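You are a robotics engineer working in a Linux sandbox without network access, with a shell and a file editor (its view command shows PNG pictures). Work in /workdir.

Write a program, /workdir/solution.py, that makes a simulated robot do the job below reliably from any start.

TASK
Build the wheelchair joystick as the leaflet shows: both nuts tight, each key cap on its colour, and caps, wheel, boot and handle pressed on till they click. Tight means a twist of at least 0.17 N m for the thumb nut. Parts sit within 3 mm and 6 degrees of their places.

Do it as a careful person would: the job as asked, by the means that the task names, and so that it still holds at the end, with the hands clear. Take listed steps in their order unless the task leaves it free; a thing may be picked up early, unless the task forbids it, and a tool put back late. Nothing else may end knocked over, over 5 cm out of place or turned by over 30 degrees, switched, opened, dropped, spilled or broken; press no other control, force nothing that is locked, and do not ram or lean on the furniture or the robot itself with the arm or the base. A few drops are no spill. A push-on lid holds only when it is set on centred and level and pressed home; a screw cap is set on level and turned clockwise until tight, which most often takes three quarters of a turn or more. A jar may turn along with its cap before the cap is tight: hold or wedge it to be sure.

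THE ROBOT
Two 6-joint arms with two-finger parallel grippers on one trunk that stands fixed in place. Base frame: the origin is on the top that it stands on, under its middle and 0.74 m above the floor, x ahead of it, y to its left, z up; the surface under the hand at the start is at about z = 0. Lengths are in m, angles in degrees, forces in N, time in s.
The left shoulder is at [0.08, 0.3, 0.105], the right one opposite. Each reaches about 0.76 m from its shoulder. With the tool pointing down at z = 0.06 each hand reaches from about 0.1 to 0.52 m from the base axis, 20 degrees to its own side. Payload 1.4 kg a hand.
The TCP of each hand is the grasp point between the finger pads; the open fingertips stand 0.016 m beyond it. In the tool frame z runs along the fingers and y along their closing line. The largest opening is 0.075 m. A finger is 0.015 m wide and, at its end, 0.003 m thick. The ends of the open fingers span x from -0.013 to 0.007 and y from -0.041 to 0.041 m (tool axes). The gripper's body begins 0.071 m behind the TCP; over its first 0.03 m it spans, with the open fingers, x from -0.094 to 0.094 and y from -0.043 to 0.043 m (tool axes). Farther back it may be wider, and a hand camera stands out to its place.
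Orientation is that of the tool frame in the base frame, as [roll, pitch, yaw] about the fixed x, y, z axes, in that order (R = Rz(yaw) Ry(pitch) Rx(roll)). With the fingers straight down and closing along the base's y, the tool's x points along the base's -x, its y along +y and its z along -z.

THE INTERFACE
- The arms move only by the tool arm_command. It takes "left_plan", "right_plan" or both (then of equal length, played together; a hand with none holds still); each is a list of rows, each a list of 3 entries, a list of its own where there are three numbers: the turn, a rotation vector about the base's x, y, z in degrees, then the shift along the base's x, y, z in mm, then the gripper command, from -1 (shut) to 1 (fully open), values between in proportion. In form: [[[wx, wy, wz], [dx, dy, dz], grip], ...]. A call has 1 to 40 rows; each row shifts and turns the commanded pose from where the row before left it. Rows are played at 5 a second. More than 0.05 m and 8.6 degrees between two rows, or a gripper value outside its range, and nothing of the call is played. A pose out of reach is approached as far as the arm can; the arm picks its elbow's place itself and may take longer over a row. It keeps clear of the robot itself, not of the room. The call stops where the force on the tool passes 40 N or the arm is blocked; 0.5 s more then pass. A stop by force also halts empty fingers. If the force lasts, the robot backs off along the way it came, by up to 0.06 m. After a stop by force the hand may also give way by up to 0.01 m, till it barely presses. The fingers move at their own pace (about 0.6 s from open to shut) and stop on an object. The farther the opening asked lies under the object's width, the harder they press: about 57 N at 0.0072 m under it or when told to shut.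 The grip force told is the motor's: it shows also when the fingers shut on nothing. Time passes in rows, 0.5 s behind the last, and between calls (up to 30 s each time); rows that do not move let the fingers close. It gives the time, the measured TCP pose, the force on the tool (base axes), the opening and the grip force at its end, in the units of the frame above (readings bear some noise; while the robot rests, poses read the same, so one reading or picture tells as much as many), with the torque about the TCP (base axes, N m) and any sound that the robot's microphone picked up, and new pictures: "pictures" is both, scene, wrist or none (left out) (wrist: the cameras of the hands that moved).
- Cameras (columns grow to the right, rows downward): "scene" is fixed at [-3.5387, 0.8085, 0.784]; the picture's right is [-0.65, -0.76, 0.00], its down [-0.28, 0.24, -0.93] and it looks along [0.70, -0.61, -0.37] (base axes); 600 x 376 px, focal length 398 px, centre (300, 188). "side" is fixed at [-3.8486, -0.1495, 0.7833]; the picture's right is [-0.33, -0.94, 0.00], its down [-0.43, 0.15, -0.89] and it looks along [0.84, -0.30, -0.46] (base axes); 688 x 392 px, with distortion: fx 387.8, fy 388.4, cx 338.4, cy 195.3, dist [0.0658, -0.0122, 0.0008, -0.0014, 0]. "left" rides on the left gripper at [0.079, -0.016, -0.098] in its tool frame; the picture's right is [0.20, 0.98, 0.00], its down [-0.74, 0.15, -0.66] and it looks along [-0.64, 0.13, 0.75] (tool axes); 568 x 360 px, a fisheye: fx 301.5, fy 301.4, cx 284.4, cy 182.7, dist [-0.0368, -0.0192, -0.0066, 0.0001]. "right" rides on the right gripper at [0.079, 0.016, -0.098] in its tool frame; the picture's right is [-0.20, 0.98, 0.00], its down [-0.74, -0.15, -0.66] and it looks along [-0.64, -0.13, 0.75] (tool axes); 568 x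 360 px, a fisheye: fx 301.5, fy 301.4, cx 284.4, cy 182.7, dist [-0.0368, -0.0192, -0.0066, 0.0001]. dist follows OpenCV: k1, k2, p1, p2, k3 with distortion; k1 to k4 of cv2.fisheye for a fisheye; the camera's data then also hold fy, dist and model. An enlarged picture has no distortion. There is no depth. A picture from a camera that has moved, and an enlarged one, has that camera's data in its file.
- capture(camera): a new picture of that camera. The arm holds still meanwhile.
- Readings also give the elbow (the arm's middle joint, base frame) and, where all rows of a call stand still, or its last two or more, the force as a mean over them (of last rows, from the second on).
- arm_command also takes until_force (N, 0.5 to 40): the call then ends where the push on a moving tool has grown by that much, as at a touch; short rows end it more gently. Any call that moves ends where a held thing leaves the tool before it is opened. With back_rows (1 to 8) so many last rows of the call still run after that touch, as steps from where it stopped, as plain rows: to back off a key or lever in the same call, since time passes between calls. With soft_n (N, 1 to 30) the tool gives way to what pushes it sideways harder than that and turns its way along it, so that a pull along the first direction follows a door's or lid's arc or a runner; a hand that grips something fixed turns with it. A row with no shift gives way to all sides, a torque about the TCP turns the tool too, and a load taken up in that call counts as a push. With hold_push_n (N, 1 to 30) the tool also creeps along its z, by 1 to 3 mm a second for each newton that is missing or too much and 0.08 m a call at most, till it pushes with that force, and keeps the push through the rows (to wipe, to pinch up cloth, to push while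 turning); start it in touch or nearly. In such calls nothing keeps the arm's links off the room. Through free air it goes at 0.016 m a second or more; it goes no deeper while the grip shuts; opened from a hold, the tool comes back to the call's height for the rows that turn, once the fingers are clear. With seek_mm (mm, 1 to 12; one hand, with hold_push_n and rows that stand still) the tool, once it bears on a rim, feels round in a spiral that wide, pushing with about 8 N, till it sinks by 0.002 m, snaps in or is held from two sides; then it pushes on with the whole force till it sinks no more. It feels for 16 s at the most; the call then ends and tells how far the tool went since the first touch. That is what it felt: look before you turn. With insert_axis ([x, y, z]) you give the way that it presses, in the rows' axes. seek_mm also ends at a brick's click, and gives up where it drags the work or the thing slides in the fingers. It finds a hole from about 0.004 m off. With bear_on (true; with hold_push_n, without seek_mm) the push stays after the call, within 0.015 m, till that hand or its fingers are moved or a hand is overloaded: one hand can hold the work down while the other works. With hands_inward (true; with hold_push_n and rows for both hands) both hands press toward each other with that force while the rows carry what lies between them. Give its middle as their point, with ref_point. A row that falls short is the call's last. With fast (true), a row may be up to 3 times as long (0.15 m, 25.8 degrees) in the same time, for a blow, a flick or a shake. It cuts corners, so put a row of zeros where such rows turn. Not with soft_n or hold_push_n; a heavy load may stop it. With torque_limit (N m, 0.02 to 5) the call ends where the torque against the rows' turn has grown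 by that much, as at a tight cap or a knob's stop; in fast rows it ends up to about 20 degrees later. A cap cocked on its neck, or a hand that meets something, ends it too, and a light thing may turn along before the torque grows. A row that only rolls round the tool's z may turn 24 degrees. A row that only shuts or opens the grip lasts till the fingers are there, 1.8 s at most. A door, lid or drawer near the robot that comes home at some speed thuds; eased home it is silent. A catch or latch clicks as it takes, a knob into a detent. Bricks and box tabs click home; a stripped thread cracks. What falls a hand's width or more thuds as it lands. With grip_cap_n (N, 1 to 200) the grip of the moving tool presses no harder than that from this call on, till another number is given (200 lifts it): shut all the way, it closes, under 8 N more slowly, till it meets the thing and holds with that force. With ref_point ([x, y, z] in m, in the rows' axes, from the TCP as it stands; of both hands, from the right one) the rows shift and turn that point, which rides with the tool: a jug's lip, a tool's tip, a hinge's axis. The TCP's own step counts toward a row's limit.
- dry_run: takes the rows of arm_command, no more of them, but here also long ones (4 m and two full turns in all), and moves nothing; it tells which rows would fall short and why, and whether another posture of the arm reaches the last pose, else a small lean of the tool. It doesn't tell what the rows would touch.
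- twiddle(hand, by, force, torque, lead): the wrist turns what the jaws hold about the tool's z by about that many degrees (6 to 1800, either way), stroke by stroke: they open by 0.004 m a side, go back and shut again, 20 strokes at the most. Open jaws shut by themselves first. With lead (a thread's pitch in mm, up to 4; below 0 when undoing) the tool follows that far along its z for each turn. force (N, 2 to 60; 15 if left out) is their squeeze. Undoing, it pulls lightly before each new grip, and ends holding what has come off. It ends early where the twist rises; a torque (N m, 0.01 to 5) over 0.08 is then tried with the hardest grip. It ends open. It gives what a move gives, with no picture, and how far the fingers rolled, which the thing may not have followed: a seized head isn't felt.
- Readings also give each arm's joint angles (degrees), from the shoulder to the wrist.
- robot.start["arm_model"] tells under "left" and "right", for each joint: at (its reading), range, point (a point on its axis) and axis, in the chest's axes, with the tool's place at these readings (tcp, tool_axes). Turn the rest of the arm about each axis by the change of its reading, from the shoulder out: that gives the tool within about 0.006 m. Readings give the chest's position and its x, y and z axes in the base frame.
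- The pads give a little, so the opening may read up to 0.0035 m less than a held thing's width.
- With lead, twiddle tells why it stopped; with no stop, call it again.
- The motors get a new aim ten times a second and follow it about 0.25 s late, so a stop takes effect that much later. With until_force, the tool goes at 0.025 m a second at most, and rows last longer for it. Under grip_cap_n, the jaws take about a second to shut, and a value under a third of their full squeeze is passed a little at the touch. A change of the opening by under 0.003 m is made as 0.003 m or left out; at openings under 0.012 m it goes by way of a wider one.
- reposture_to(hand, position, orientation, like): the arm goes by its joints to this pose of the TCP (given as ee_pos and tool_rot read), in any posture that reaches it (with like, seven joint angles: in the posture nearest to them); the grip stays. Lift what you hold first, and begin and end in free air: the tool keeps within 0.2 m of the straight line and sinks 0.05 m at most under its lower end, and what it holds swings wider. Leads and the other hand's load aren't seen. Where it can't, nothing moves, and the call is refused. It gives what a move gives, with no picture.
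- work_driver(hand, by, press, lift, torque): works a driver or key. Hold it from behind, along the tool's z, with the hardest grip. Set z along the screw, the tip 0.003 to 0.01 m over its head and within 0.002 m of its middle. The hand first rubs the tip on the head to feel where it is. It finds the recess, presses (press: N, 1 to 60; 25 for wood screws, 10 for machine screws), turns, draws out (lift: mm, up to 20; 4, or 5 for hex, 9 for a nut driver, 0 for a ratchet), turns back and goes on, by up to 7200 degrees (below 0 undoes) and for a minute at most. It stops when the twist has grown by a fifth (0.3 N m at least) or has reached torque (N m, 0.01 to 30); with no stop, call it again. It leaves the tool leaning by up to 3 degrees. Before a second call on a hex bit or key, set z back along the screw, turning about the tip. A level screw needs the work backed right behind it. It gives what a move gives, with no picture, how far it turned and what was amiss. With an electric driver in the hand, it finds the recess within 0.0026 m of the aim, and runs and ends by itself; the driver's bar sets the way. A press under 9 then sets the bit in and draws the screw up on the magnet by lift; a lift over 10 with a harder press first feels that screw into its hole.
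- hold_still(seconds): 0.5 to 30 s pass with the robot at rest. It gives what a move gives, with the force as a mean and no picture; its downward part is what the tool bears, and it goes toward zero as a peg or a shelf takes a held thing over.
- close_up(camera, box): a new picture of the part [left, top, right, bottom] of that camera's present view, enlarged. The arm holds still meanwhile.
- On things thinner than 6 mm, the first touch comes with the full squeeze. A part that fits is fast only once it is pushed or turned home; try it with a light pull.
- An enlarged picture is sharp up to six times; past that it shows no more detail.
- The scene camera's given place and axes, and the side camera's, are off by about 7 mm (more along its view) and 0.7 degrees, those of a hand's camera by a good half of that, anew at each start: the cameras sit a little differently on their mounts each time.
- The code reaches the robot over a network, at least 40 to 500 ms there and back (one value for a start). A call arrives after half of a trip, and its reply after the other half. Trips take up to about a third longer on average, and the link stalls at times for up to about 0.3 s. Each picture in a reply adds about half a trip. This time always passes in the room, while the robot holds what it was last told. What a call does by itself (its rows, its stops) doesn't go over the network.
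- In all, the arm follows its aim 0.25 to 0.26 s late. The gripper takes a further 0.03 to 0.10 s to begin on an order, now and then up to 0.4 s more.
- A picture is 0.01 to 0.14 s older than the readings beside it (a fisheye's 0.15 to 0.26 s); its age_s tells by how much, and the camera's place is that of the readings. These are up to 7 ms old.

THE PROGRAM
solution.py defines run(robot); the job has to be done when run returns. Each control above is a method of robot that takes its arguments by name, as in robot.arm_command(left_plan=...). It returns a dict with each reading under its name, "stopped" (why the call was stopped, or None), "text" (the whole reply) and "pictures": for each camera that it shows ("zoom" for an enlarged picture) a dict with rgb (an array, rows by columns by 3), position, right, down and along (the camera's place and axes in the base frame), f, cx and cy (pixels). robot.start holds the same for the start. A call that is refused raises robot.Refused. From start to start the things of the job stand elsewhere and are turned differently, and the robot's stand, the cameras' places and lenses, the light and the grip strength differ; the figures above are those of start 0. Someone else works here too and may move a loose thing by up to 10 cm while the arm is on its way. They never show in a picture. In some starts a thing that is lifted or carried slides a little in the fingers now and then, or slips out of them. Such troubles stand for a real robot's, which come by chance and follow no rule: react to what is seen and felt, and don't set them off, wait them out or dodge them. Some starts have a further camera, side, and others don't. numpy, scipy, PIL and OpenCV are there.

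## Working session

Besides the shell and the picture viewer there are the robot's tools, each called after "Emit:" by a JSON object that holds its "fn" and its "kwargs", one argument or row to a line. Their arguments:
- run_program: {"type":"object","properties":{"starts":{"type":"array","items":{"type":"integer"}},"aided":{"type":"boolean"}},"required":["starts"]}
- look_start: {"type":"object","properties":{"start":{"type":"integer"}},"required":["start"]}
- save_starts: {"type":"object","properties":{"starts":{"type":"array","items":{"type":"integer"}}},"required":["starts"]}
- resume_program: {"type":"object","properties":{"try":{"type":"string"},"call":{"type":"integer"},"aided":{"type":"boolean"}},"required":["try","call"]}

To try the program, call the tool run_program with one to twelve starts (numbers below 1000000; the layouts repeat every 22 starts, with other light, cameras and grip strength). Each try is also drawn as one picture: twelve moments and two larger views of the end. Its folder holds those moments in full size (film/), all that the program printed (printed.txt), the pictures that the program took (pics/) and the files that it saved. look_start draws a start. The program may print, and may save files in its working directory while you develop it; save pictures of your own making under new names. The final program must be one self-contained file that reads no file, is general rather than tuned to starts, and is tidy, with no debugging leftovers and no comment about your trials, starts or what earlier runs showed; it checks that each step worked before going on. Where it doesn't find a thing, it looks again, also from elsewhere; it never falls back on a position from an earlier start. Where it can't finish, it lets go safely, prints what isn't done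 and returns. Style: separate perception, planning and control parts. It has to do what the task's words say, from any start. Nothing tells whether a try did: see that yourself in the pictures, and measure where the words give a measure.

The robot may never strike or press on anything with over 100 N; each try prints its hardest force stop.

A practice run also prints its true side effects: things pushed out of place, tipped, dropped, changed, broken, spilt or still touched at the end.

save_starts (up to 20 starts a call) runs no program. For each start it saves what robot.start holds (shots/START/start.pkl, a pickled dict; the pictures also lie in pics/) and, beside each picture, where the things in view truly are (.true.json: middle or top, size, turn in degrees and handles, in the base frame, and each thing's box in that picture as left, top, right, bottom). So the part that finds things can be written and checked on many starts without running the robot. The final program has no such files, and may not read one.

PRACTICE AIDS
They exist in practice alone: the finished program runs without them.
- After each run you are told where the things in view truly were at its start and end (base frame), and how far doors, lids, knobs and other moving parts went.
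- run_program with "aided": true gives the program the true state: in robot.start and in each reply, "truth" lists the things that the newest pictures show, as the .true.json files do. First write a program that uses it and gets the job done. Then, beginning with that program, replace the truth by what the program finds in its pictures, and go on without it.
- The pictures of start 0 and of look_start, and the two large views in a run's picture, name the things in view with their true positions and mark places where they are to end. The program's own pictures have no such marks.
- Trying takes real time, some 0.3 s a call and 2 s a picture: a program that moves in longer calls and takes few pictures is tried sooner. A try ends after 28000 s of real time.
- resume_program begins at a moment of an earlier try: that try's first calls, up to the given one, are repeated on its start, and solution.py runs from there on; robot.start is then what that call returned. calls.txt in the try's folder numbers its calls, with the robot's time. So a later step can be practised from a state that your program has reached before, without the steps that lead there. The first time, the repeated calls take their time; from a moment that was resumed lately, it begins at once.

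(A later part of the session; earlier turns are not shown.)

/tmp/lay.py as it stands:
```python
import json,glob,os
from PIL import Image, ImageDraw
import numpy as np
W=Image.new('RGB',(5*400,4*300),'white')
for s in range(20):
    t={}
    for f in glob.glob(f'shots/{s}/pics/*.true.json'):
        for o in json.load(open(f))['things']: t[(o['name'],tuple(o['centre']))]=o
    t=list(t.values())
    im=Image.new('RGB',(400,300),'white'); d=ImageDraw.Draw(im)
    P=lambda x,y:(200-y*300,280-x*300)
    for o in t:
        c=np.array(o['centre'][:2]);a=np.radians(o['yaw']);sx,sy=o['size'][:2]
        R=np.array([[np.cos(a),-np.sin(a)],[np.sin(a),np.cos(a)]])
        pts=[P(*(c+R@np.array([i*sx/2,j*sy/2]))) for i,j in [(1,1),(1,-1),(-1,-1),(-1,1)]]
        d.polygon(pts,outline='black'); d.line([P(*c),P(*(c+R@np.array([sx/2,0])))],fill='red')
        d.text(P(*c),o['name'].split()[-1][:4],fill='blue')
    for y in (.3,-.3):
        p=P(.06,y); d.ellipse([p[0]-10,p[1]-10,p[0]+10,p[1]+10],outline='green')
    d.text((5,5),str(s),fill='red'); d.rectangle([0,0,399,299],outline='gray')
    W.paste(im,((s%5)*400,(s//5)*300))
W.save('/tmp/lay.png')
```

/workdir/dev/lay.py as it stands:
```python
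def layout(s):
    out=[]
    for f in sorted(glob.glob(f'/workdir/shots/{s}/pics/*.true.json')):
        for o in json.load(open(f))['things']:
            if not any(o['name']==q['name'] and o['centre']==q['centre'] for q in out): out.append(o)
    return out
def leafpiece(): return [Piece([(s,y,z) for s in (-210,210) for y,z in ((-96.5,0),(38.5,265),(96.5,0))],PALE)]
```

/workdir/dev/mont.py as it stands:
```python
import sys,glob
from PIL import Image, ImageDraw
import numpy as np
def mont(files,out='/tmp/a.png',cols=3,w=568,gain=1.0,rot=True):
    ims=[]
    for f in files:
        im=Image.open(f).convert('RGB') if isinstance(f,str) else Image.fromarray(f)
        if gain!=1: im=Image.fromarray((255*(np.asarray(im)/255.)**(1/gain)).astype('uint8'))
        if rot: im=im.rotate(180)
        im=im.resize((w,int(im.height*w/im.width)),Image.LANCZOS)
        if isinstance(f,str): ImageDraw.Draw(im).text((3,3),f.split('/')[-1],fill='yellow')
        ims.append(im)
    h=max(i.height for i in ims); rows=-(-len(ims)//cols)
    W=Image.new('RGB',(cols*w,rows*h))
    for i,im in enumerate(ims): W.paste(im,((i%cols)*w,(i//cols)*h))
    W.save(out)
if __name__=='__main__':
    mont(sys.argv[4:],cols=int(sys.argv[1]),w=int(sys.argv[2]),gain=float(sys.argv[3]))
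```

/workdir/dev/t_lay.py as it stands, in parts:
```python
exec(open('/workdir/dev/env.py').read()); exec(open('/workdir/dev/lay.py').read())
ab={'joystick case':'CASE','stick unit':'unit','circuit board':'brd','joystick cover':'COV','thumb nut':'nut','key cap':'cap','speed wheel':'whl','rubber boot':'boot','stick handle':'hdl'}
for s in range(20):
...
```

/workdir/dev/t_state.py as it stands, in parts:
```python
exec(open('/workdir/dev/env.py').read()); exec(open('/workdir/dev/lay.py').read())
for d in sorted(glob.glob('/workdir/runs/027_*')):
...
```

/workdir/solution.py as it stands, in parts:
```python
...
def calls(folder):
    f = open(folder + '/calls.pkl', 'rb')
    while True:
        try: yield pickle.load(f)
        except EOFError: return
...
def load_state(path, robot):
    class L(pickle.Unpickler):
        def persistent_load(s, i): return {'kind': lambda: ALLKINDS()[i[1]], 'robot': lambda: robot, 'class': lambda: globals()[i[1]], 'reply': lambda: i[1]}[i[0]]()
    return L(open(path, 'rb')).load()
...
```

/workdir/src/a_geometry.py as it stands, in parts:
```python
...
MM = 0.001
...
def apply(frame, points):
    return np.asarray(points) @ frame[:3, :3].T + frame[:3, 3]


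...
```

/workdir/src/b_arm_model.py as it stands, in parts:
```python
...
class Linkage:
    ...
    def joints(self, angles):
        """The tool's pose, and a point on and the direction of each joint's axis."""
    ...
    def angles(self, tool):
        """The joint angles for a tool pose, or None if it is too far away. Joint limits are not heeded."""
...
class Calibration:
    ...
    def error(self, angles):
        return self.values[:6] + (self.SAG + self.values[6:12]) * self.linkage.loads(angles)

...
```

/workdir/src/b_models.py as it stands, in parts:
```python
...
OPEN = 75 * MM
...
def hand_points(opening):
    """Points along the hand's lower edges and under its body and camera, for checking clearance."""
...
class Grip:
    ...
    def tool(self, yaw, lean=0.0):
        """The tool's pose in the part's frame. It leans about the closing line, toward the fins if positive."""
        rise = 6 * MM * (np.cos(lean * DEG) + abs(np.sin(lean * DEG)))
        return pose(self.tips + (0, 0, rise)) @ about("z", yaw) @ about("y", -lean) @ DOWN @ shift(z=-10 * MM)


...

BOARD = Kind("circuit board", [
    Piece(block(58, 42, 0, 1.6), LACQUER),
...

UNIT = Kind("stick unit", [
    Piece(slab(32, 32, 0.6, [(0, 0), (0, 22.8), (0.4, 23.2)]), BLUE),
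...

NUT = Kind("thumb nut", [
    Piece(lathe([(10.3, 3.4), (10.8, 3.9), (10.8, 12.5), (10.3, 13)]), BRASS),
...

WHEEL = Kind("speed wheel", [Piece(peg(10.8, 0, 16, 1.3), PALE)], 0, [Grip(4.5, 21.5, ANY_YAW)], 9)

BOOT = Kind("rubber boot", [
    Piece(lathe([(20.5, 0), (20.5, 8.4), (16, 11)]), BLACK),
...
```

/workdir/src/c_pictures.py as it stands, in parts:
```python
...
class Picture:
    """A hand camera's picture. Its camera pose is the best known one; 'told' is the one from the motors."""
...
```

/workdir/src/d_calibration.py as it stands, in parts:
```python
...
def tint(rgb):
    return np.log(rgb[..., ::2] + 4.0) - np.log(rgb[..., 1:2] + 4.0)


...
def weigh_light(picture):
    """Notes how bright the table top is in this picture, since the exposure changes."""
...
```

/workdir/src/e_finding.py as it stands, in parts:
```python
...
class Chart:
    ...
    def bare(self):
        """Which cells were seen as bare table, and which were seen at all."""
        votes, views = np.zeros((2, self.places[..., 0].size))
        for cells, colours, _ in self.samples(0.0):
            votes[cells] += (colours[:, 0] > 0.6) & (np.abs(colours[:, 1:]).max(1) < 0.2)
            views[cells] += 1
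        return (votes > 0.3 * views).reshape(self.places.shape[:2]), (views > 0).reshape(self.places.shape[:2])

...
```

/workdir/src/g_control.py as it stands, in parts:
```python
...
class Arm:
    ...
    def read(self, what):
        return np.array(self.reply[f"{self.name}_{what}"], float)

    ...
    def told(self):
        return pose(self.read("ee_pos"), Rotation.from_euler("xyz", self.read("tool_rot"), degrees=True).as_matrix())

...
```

View /tmp/a.png

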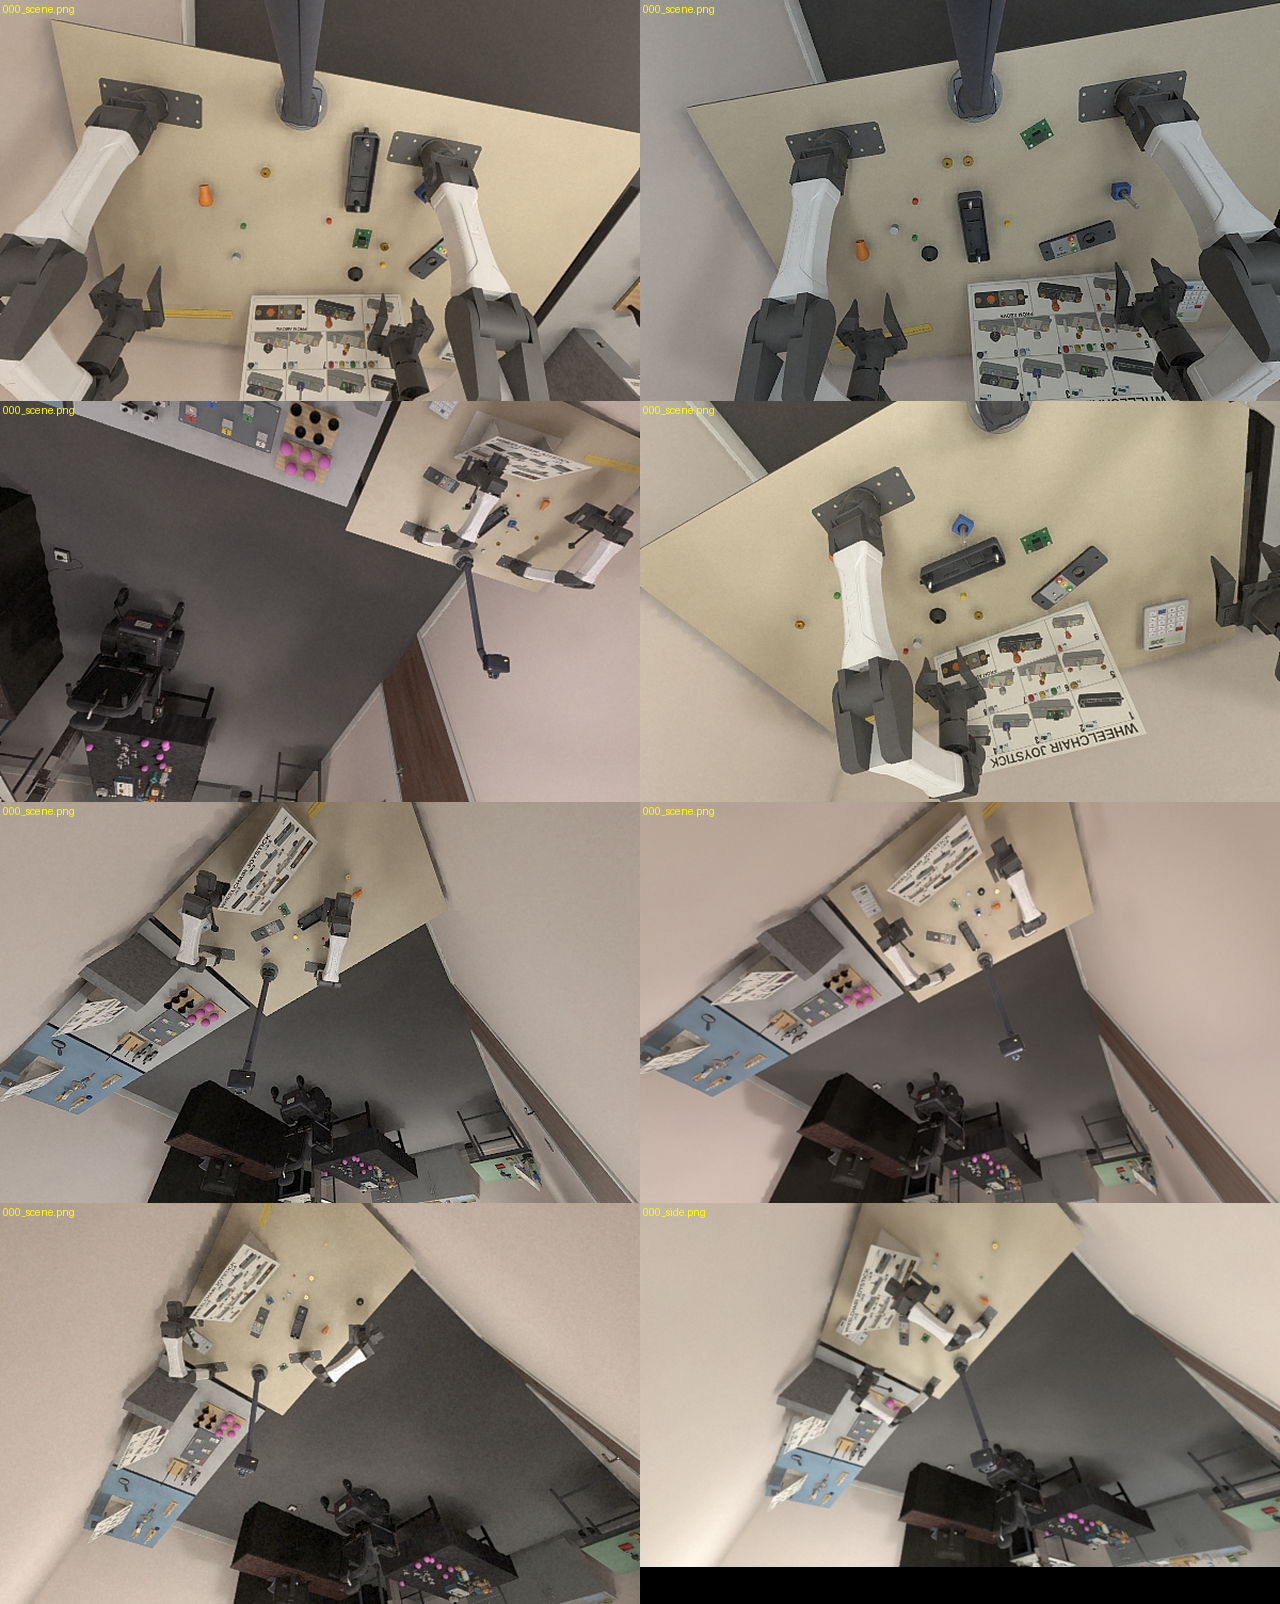

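```bash
cd /workdir && cat > /tmp/t1.py <<'EOF'
exec(open('/workdir/dev/env.py').read()); exec(open('/workdir/dev/lay.py').read())
for s in range(20):
    L=layout(s)
    print(s,[(o['name'][:9],np.round(o['centre'][:2],3).tolist(),o.get('yaw')) for o in L if any(k in o['name'] for k in ('leaflet','ruler','calcul'))], 'ymin', min([o['centre'][1] for o in L if 'ruler' not in o['name']] or [0]), set(o['name'] for o in L)-{'joystick leaflet','ruler','calculator','key cap','thumb nut','joystick case','joystick cover','circuit board','stick unit','speed wheel','rubber boot','stick handle'})
ims=[]
for f in sorted(glob.glob('runs/027_*/state_*.pkl'))+sorted(glob.glob('runs/010_*/state_*.pkl')):
    j=load_state(f,None); im=np.dstack([j.world.bare[::-1,::-1].astype('uint8')*200]*3).copy()
    cv2.putText(im,f.split('/')[1],(5,20),0,0.7,(255,0,0),2); ims.append(im)
mont(ims,cols=4,w=400,rot=False)
EOF
python3 /tmp/t1.py
```

```text
0 [('calculato', [0.24, 0.382], -53.0), ('joystick ', [0.555, 0.013], -47.0)] ymin -0.427 set()
1 [('calculato', [0.64, 0.4], -98.0), ('joystick ', [0.599, 0.025], -94.0), ('ruler', [0.66, -0.47], -82.0)] ymin -0.442 set()
2 [('calculato', [0.24, 0.382], -53.0), ('joystick ', [0.533, -0.003], -45.0)] ymin -0.457 set()
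3 [('joystick ', [0.563, -0.101], -90.0), ('calculato', [0.64, 0.3], -98.0), ('ruler', [0.66, -0.57], -82.0)] ymin -0.391 {'target ball'}
4 [('joystick ', [0.584, -0.163], -88.0), ('calculato', [0.64, 0.2], -98.0)] ymin -0.617 {'target ball', 'cone holder'}
5 [('calculato', [0.24, 0.382], -53.0), ('joystick ', [0.461, 0.051], -58.0)] ymin -0.396 set()
6 [('calculato', [0.24, 0.382], -53.0), ('joystick ', [0.486, 0.078], -45.0)] ymin -0.459 set()
7 [('calculato', [0.24, 0.382], -53.0), ('joystick ', [0.456, 0.076], -41.0)] ymin -0.366 set()
8 [('joystick ', [0.585, -0.26], -79.0), ('calculato', [0.64, 0.2], -98.0)] ymin -0.633 {'ball holder', 'target ball', 'cone holder'}
9 [('calculato', [0.24, 0.382], -53.0), ('joystick ', [0.542, 0.02], -33.0)] ymin -0.393 set()
10 [('calculato', [0.24, 0.311], -53.0), ('joystick ', [0.548, -0.058], -49.0)] ymin -0.529 set()
11 [('joystick ', [0.599, -0.137], -91.0), ('calculato', [0.64, 0.3], -98.0), ('ruler', [0.66, -0.57], -82.0)] ymin -0.489 {'target ball'}
12 [('joystick ', [0.603, 0.16], -79.0), ('ruler', [0.66, -0.27], -82.0), ('calculato', [0.64, 0.6], -98.0)] ymin -0.19 set()
13 [('calculato', [0.64, 0.4], -98.0), ('joystick ', [0.589, -0.028], -84.0), ('ruler', [0.66, -0.47], -82.0)] ymin -0.314 set()
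14 [('joystick ', [0.591, 0.12], -93.0), ('ruler', [0.66, -0.37], -82.0), ('calculato', [0.64, 0.5], -98.0)] ymin -0.325 set()
15 [('joystick ', [0.552, 0.144], -86.0), ('ruler', [0.66, -0.37], -82.0), ('calculato', [0.64, 0.5], -98.0)] ymin -0.295 set()
16 [('joystick ', [0.55, -0.214], -78.0), ('calculato', [0.59, 0.25], -98.0), ('ruler', [0.61, -0.62], -82.0)] ymin -0.561 {'target ball'}
17 [('calculato', [0.24, 0.311], -53.0), ('joystick ', [0.53, -0.033], -53.0)] ymin -0.646 set()
18 [('joystick ', [0.56, 0.125], -91.0), ('ruler', [0.66, -0.27], -82.0), ('calculato', [0.64, 0.6], -98.0)] ymin -0.162 set()
19 [('calculato', [0.24, 0.382], -53.0), ('joystick ', [0.527, 0.027], -48.0)] ymin -0.451 set()
```

View /tmp/a.png

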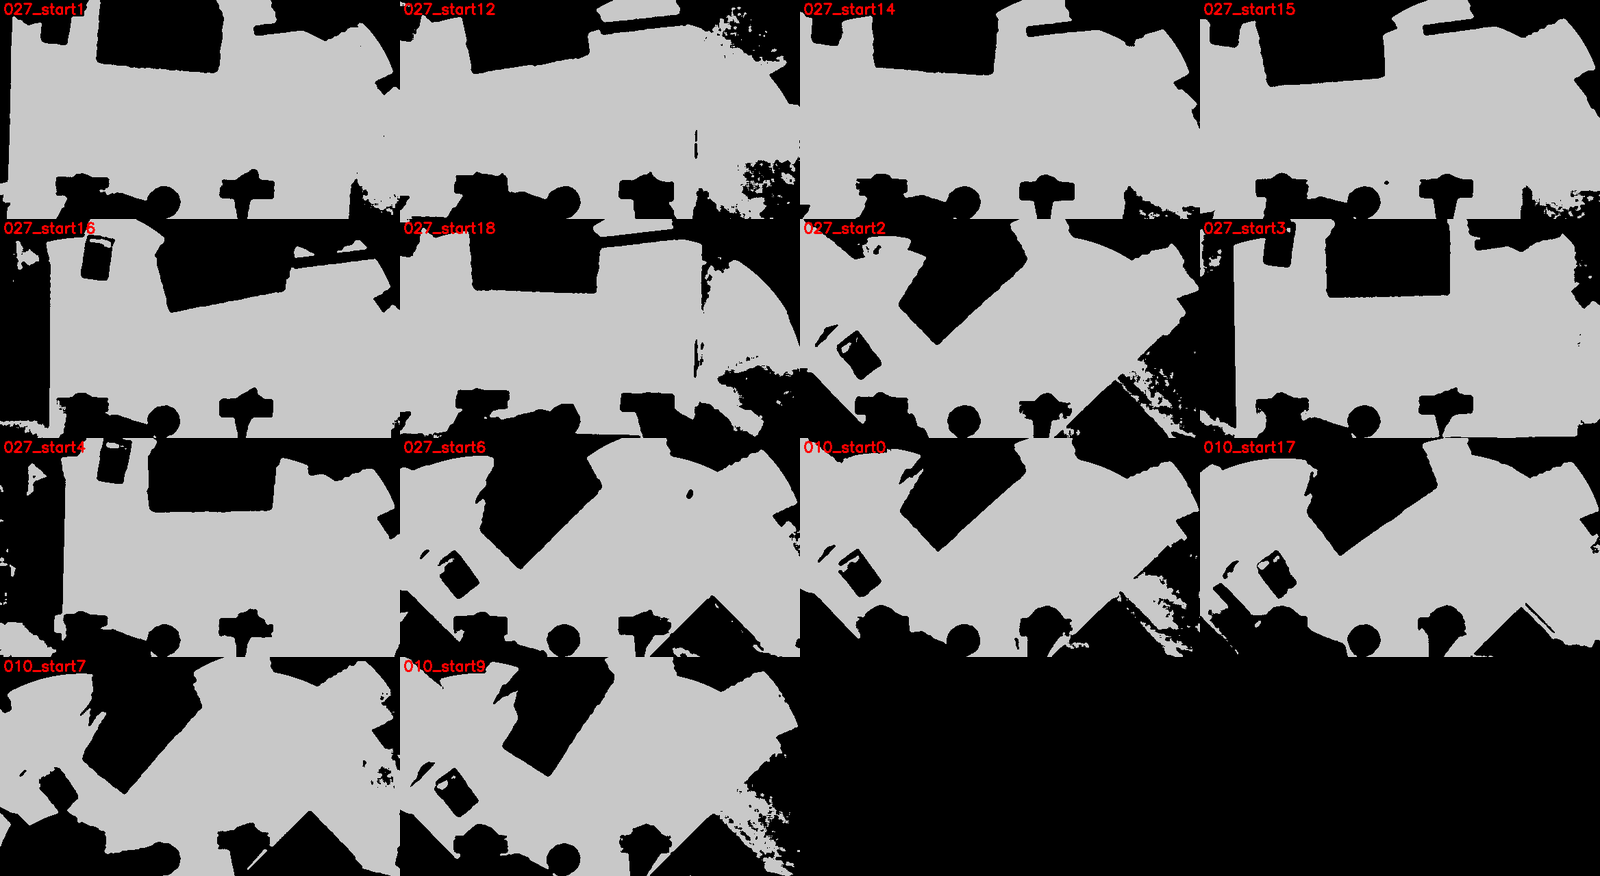

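```bash
cd /workdir && cat > /tmp/t1.py <<'EOF'
exec(open('/workdir/dev/env.py').read()); exec(open('/workdir/dev/lay.py').read())
ims=[]
for d in ['027_start1','027_start12','027_start14','027_start15','027_start18','027_start2','027_start3','010_start0']:
    P=[Picture(r['pictures']['right']) for n,k,r in calls('runs/'+d) if n=='capture' and k['camera']=='right']
    P.sort(key=lambda p:p.told[1,2])
    for p in P[:3]: ims.append(p.rgb)
mont(ims,cols=4,w=450,rot=False)
EOF
python3 /tmp/t1.py
```

```text
(no output)
```

View /tmp/a.png

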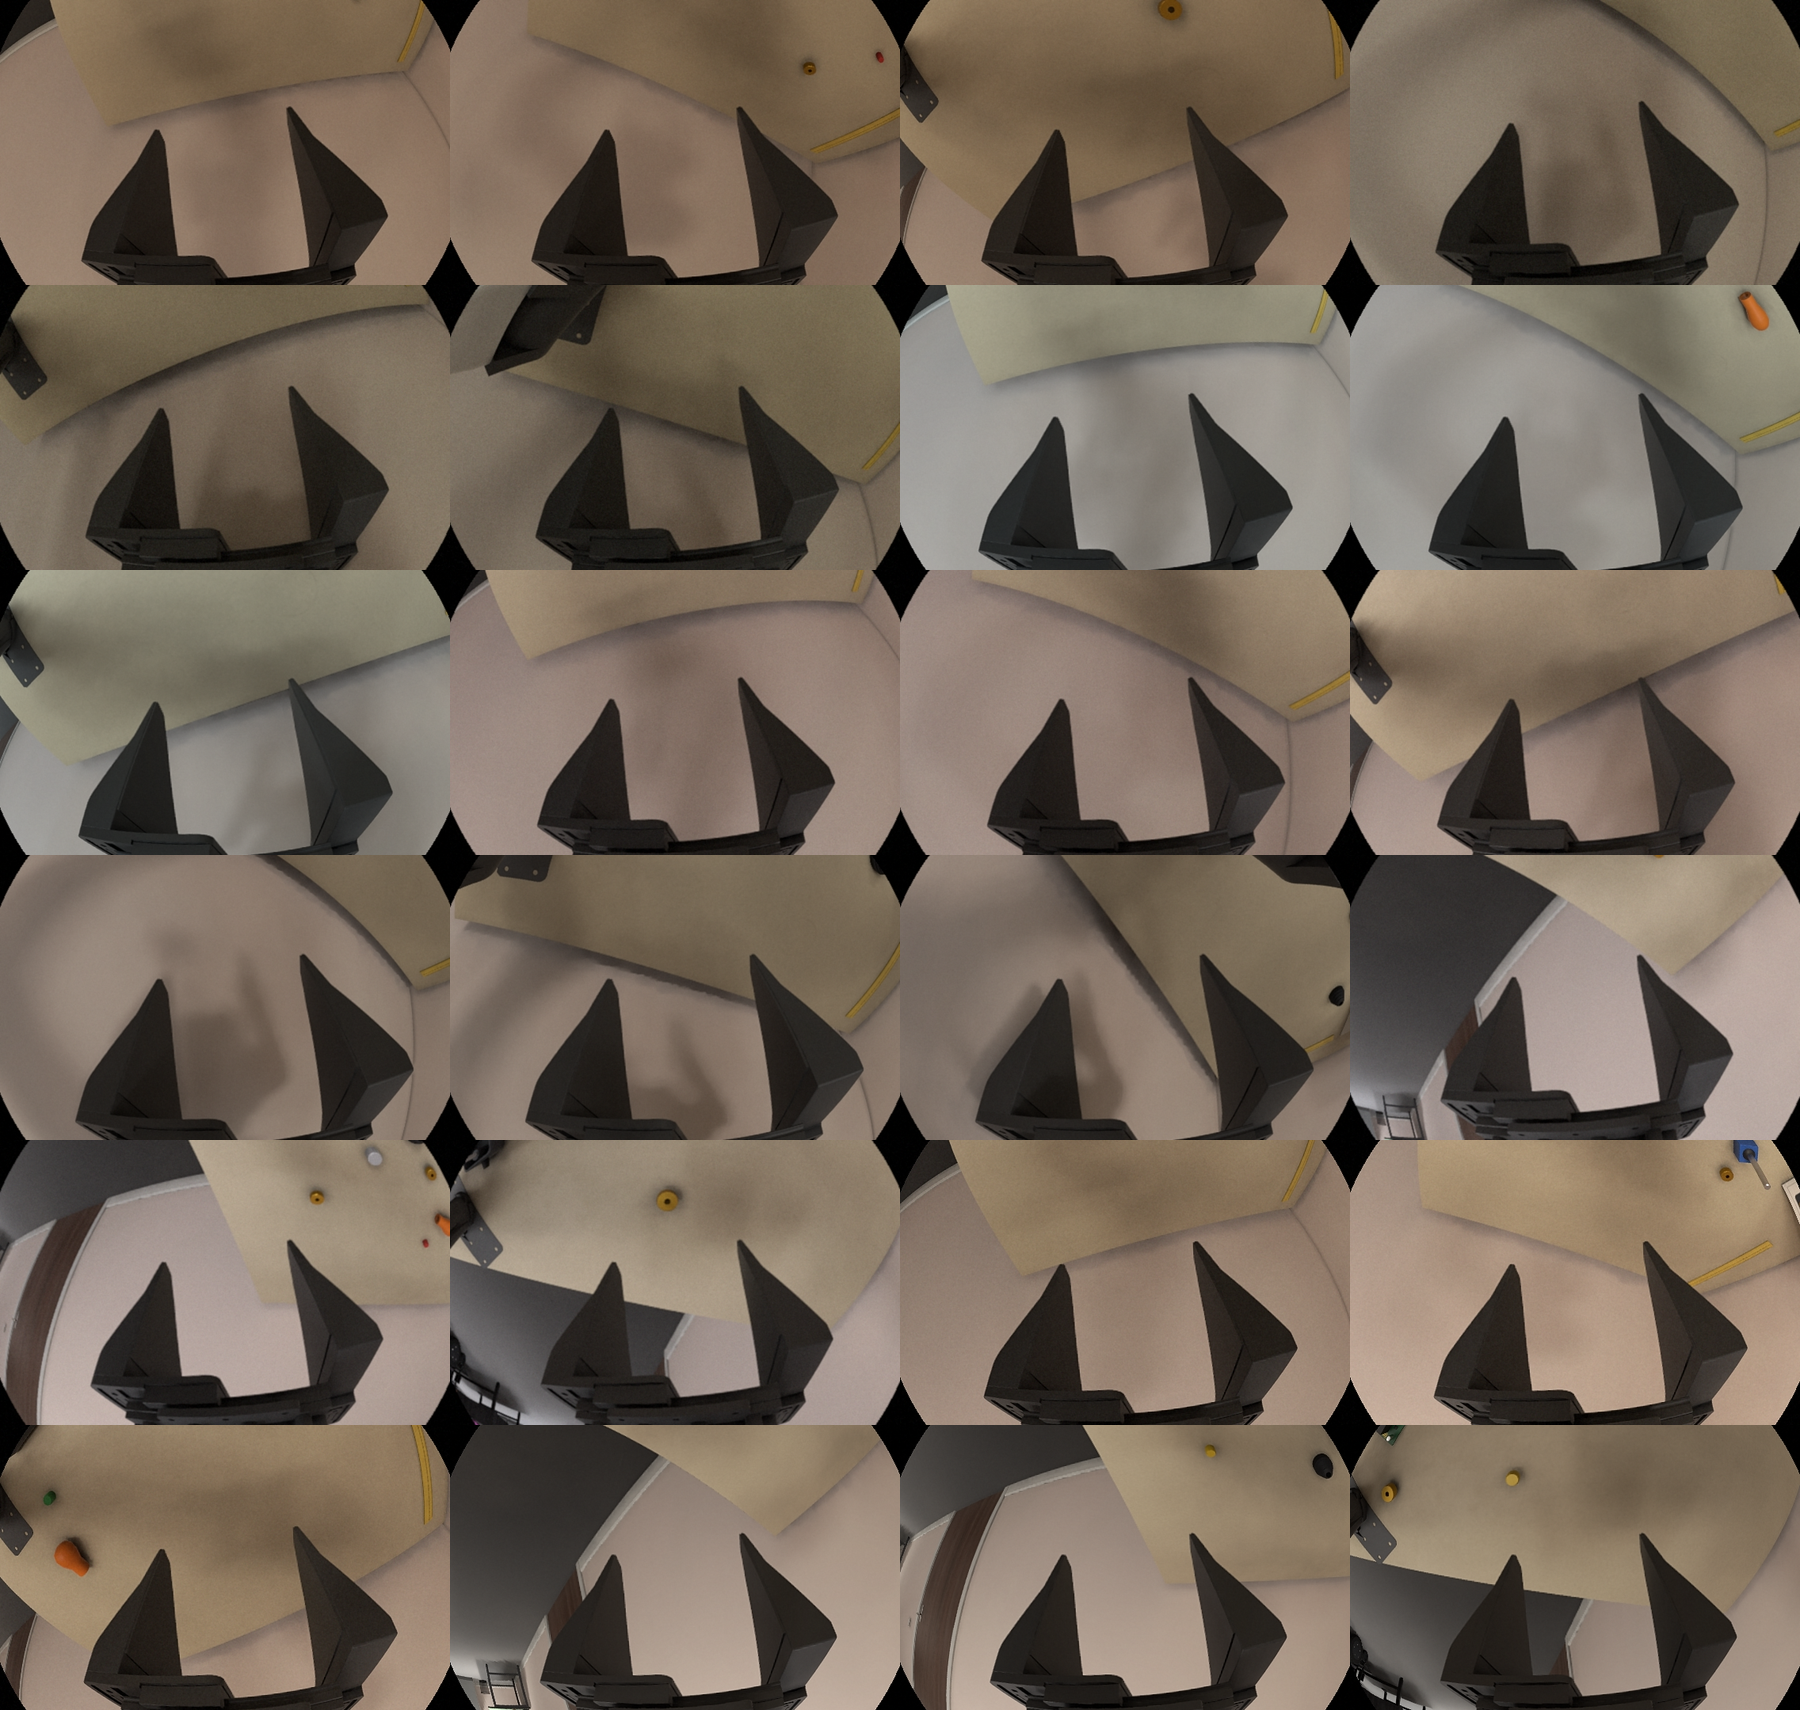

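```bash
cd /workdir && cat > /tmp/t1.py <<'EOF'
exec(open('/workdir/dev/env.py').read()); exec(open('/workdir/dev/lay.py').read())
ims=[]
for d in ['027_start1','027_start12','027_start14','027_start15','027_start18','027_start2','027_start3','027_start4']:
    j=load_state(glob.glob(f'runs/{d}/state_*.pkl')[0],None)
    P=[Picture(r['pictures']['right']) for n,k,r in calls('runs/'+d) if n=='capture' and k['camera']=='right']
    P.sort(key=lambda p:p.told[1,2])
    Q=[Picture(r['pictures']['left']) for n,k,r in calls('runs/'+d) if n=='capture' and k['camera']=='left']
    Q.sort(key=lambda p:-p.told[1,2])
    for p,a in [(P[0],j.right),(P[2],j.right),(P[5],j.right),(Q[0],j.left),(Q[2],j.left)]:
        p.calibration=a.calibration; weigh_light(p)
        t=tint(cv2.blur(p.rgb,(7,7)).astype(float))-tint(p.table_colour)
        im=np.clip(128+np.dstack([t[...,0]*500,0*t[...,0],t[...,1]*500]),0,255).astype('uint8')
        ok=(np.abs(t[...,0])<0.06)&(np.abs(t[...,1])<0.075)
        im[ok]=im[ok]*np.array([1,1.5,1])
        ims.append(im)
    for n,k,r in calls('runs/'+d):
        if n=='arm_command' and r['stopped'] and 'right_plan' in k:
            a=j.right; a.reply=r; an=a.linkage.angles(a.told); tool,J,_=a.linkage.joints(an+a.calibration.error(an)); J=apply(a.calibration.foot,J)
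            print(d,'J4',J[3]/MM,'J5',J[4]/MM,'hand min y',apply(a.tool,hand_points(OPEN))[:,1].min()/MM,'tcp',a.tool[:3,3]/MM, r['stopped'][17:90])
mont(ims,cols=5,w=340,rot=False)
EOF
python3 /tmp/t1.py
```

```text
027_start12 J4 [ 239.59 -432.55  404.73] J5 [ 244.88 -435.82  331.04] hand min y -505.63378579331476 tcp [ 236.92 -396.43  163.79]  (right hand): the arm was blocked (forearm on something outside); the co
027_start12 J4 [ 231.49 -431.16  404.92] J5 [ 236.25 -434.13  331.18] hand min y -505.26499904224664 tcp [ 226.59 -395.83  163.76] (right hand): the arm was blocked (forearm on something outside); the com
027_start12 J4 [ 219.93 -429.72  409.01] J5 [ 223.36 -431.78  335.17] hand min y -499.6713486315924 tcp [ 213.15 -388.72  168.95] (right hand): the arm was blocked; the commanded pose is now the measured
027_start12 J4 [ 219.55 -430.16  410.64] J5 [ 221.81 -431.3   336.73] hand min y -498.04286278037637 tcp [ 192.51 -409.9   168.59] (right hand): the arm was blocked (forearm on something outside); the com
027_start12 J4 [ 216.17 -429.14  407.89] J5 [ 220.07 -431.64  334.09] hand min y -497.19892248734845 tcp [ 185.73 -437.47  165.64] (right hand): the arm was blocked (forearm on something outside); the com
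027_start12 J4 [ 208.65 -426.57  404.5 ] J5 [ 214.15 -430.47  330.85] hand min y -504.7590615962264 tcp [ 181.95 -447.    162.7 ] (right hand): the arm was blocked (hand on something outside); the comman
027_start12 J4 [ 151.73 -419.55  403.21] J5 [ 151.51 -418.09  329.28] hand min y -491.2084337068936 tcp [  98.14 -409.08  166.01] (right hand): the arm was blocked; the commanded pose is now the measured
027_start12 J4 [ 232.53 -428.81  429.32] J5 [ 239.33 -433.22  355.82] hand min y -500.97493932537583 tcp [ 239.93 -416.77  184.6 ]  (right hand): the arm was blocked (forearm on something outside); the co
027_start12 J4 [ 226.81 -425.85  416.49] J5 [ 240.73 -435.62  344.52] hand min y -506.0852889397833 tcp [ 273.78 -419.46  176.49] (right hand): the arm was blocked (forearm on something outside); the com
027_start14 J4 [ 109.16 -500.37  417.4 ] J5 [ 112.72 -508.59  343.96] hand min y -585.5133890388075 tcp [  91.33 -510.37  173.25]  (right hand): the arm was blocked; the commanded pose is now the measure
027_start15 J4 [ 109.26 -501.05  395.88] J5 [ 111.31 -504.34  322.03] hand min y -562.421951860205 tcp [ 123.37 -466.92  154.61]  (right hand): the arm was blocked; the commanded pose is now the measure
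027_start15 J4 [  83.54 -489.74  426.01] J5 [  86.89 -503.6   353.45] hand min y -591.633789125755 tcp [  90.89 -505.53  181.53]  (right hand): the arm was blocked; the commanded pose is now the measure
027_start15 J4 [ 101.02 -491.43  419.15] J5 [ 105.34 -504.07  346.42] hand min y -587.2713880985499 tcp [  99.41 -509.33  174.62] (right hand): the arm was blocked; the commanded pose is now the measured
027_start18 J4 [ 253.52 -429.62  406.05] J5 [ 264.75 -436.02  333.29] hand min y -504.6697407949734 tcp [ 270.23 -400.49  165.02]  (right hand): the arm was blocked (forearm on something outside); the co
027_start18 J4 [ 240.17 -428.19  407.16] J5 [ 250.27 -434.21  334.2 ] hand min y -505.215983529381 tcp [ 253.62 -398.98  165.81] (right hand): the arm was blocked (forearm on something outside); the com
027_start18 J4 [ 222.13 -426.36  414.9 ] J5 [ 229.57 -430.96  341.52] hand min y -496.6409025339663 tcp [ 230.84 -388.44  174.79] (right hand): the arm was blocked; the commanded pose is now the measured
027_start18 J4 [ 221.67 -425.75  415.38] J5 [ 228.68 -430.01  341.93] hand min y -492.3206570643744 tcp [ 215.79 -410.03  171.51] (right hand): the arm was blocked (forearm on something outside); the com
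027_start18 J4 [ 218.07 -425.04  412.03] J5 [ 227.13 -430.94  338.92] hand min y -497.2924967696345 tcp [ 211.71 -436.91  167.65] (right hand): the arm was blocked (forearm on something outside); the com
027_start18 J4 [ 211.34 -423.15  409.36] J5 [ 220.77 -429.51  336.34] hand min y -501.79038476222814 tcp [ 203.15 -443.54  165.75] (right hand): the arm was blocked (forearm on something outside); the com
027_start18 J4 [ 135.17 -406.72  398.15] J5 [ 143.39 -415.96  325.29] hand min y -498.44688544333127 tcp [ 111.61 -445.95  158.86] (right hand): the arm was blocked (forearm on something outside); the com
027_start18 J4 [ 192.92 -392.89  460.22] J5 [ 213.52 -405.65  390.4 ] hand min y -500.1951982233301 tcp [ 228.68 -422.26  219.8 ] (right hand): the force on the tool passed its limit at 40 N (the reading
027_start18 J4 [ 211.75 -422.21  435.52] J5 [ 227.77 -433.57  364.27] hand min y -499.872621358846 tcp [ 264.73 -417.45  196.99] (right hand): the arm was blocked (forearm on something outside); the com
027_start18 J4 [ 199.86 -415.    414.83] J5 [ 223.65 -432.73  347.14] hand min y -505.3457085477455 tcp [ 282.03 -429.03  185.32] (right hand): the arm was blocked (forearm on something outside); the com
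027_start18 J4 [ 187.18 -411.83  411.2 ] J5 [ 208.05 -428.28  342.24] hand min y -501.02570714945847 tcp [ 260.43 -421.74  178.46] (right hand): the arm was blocked; the commanded pose is now the measured
```

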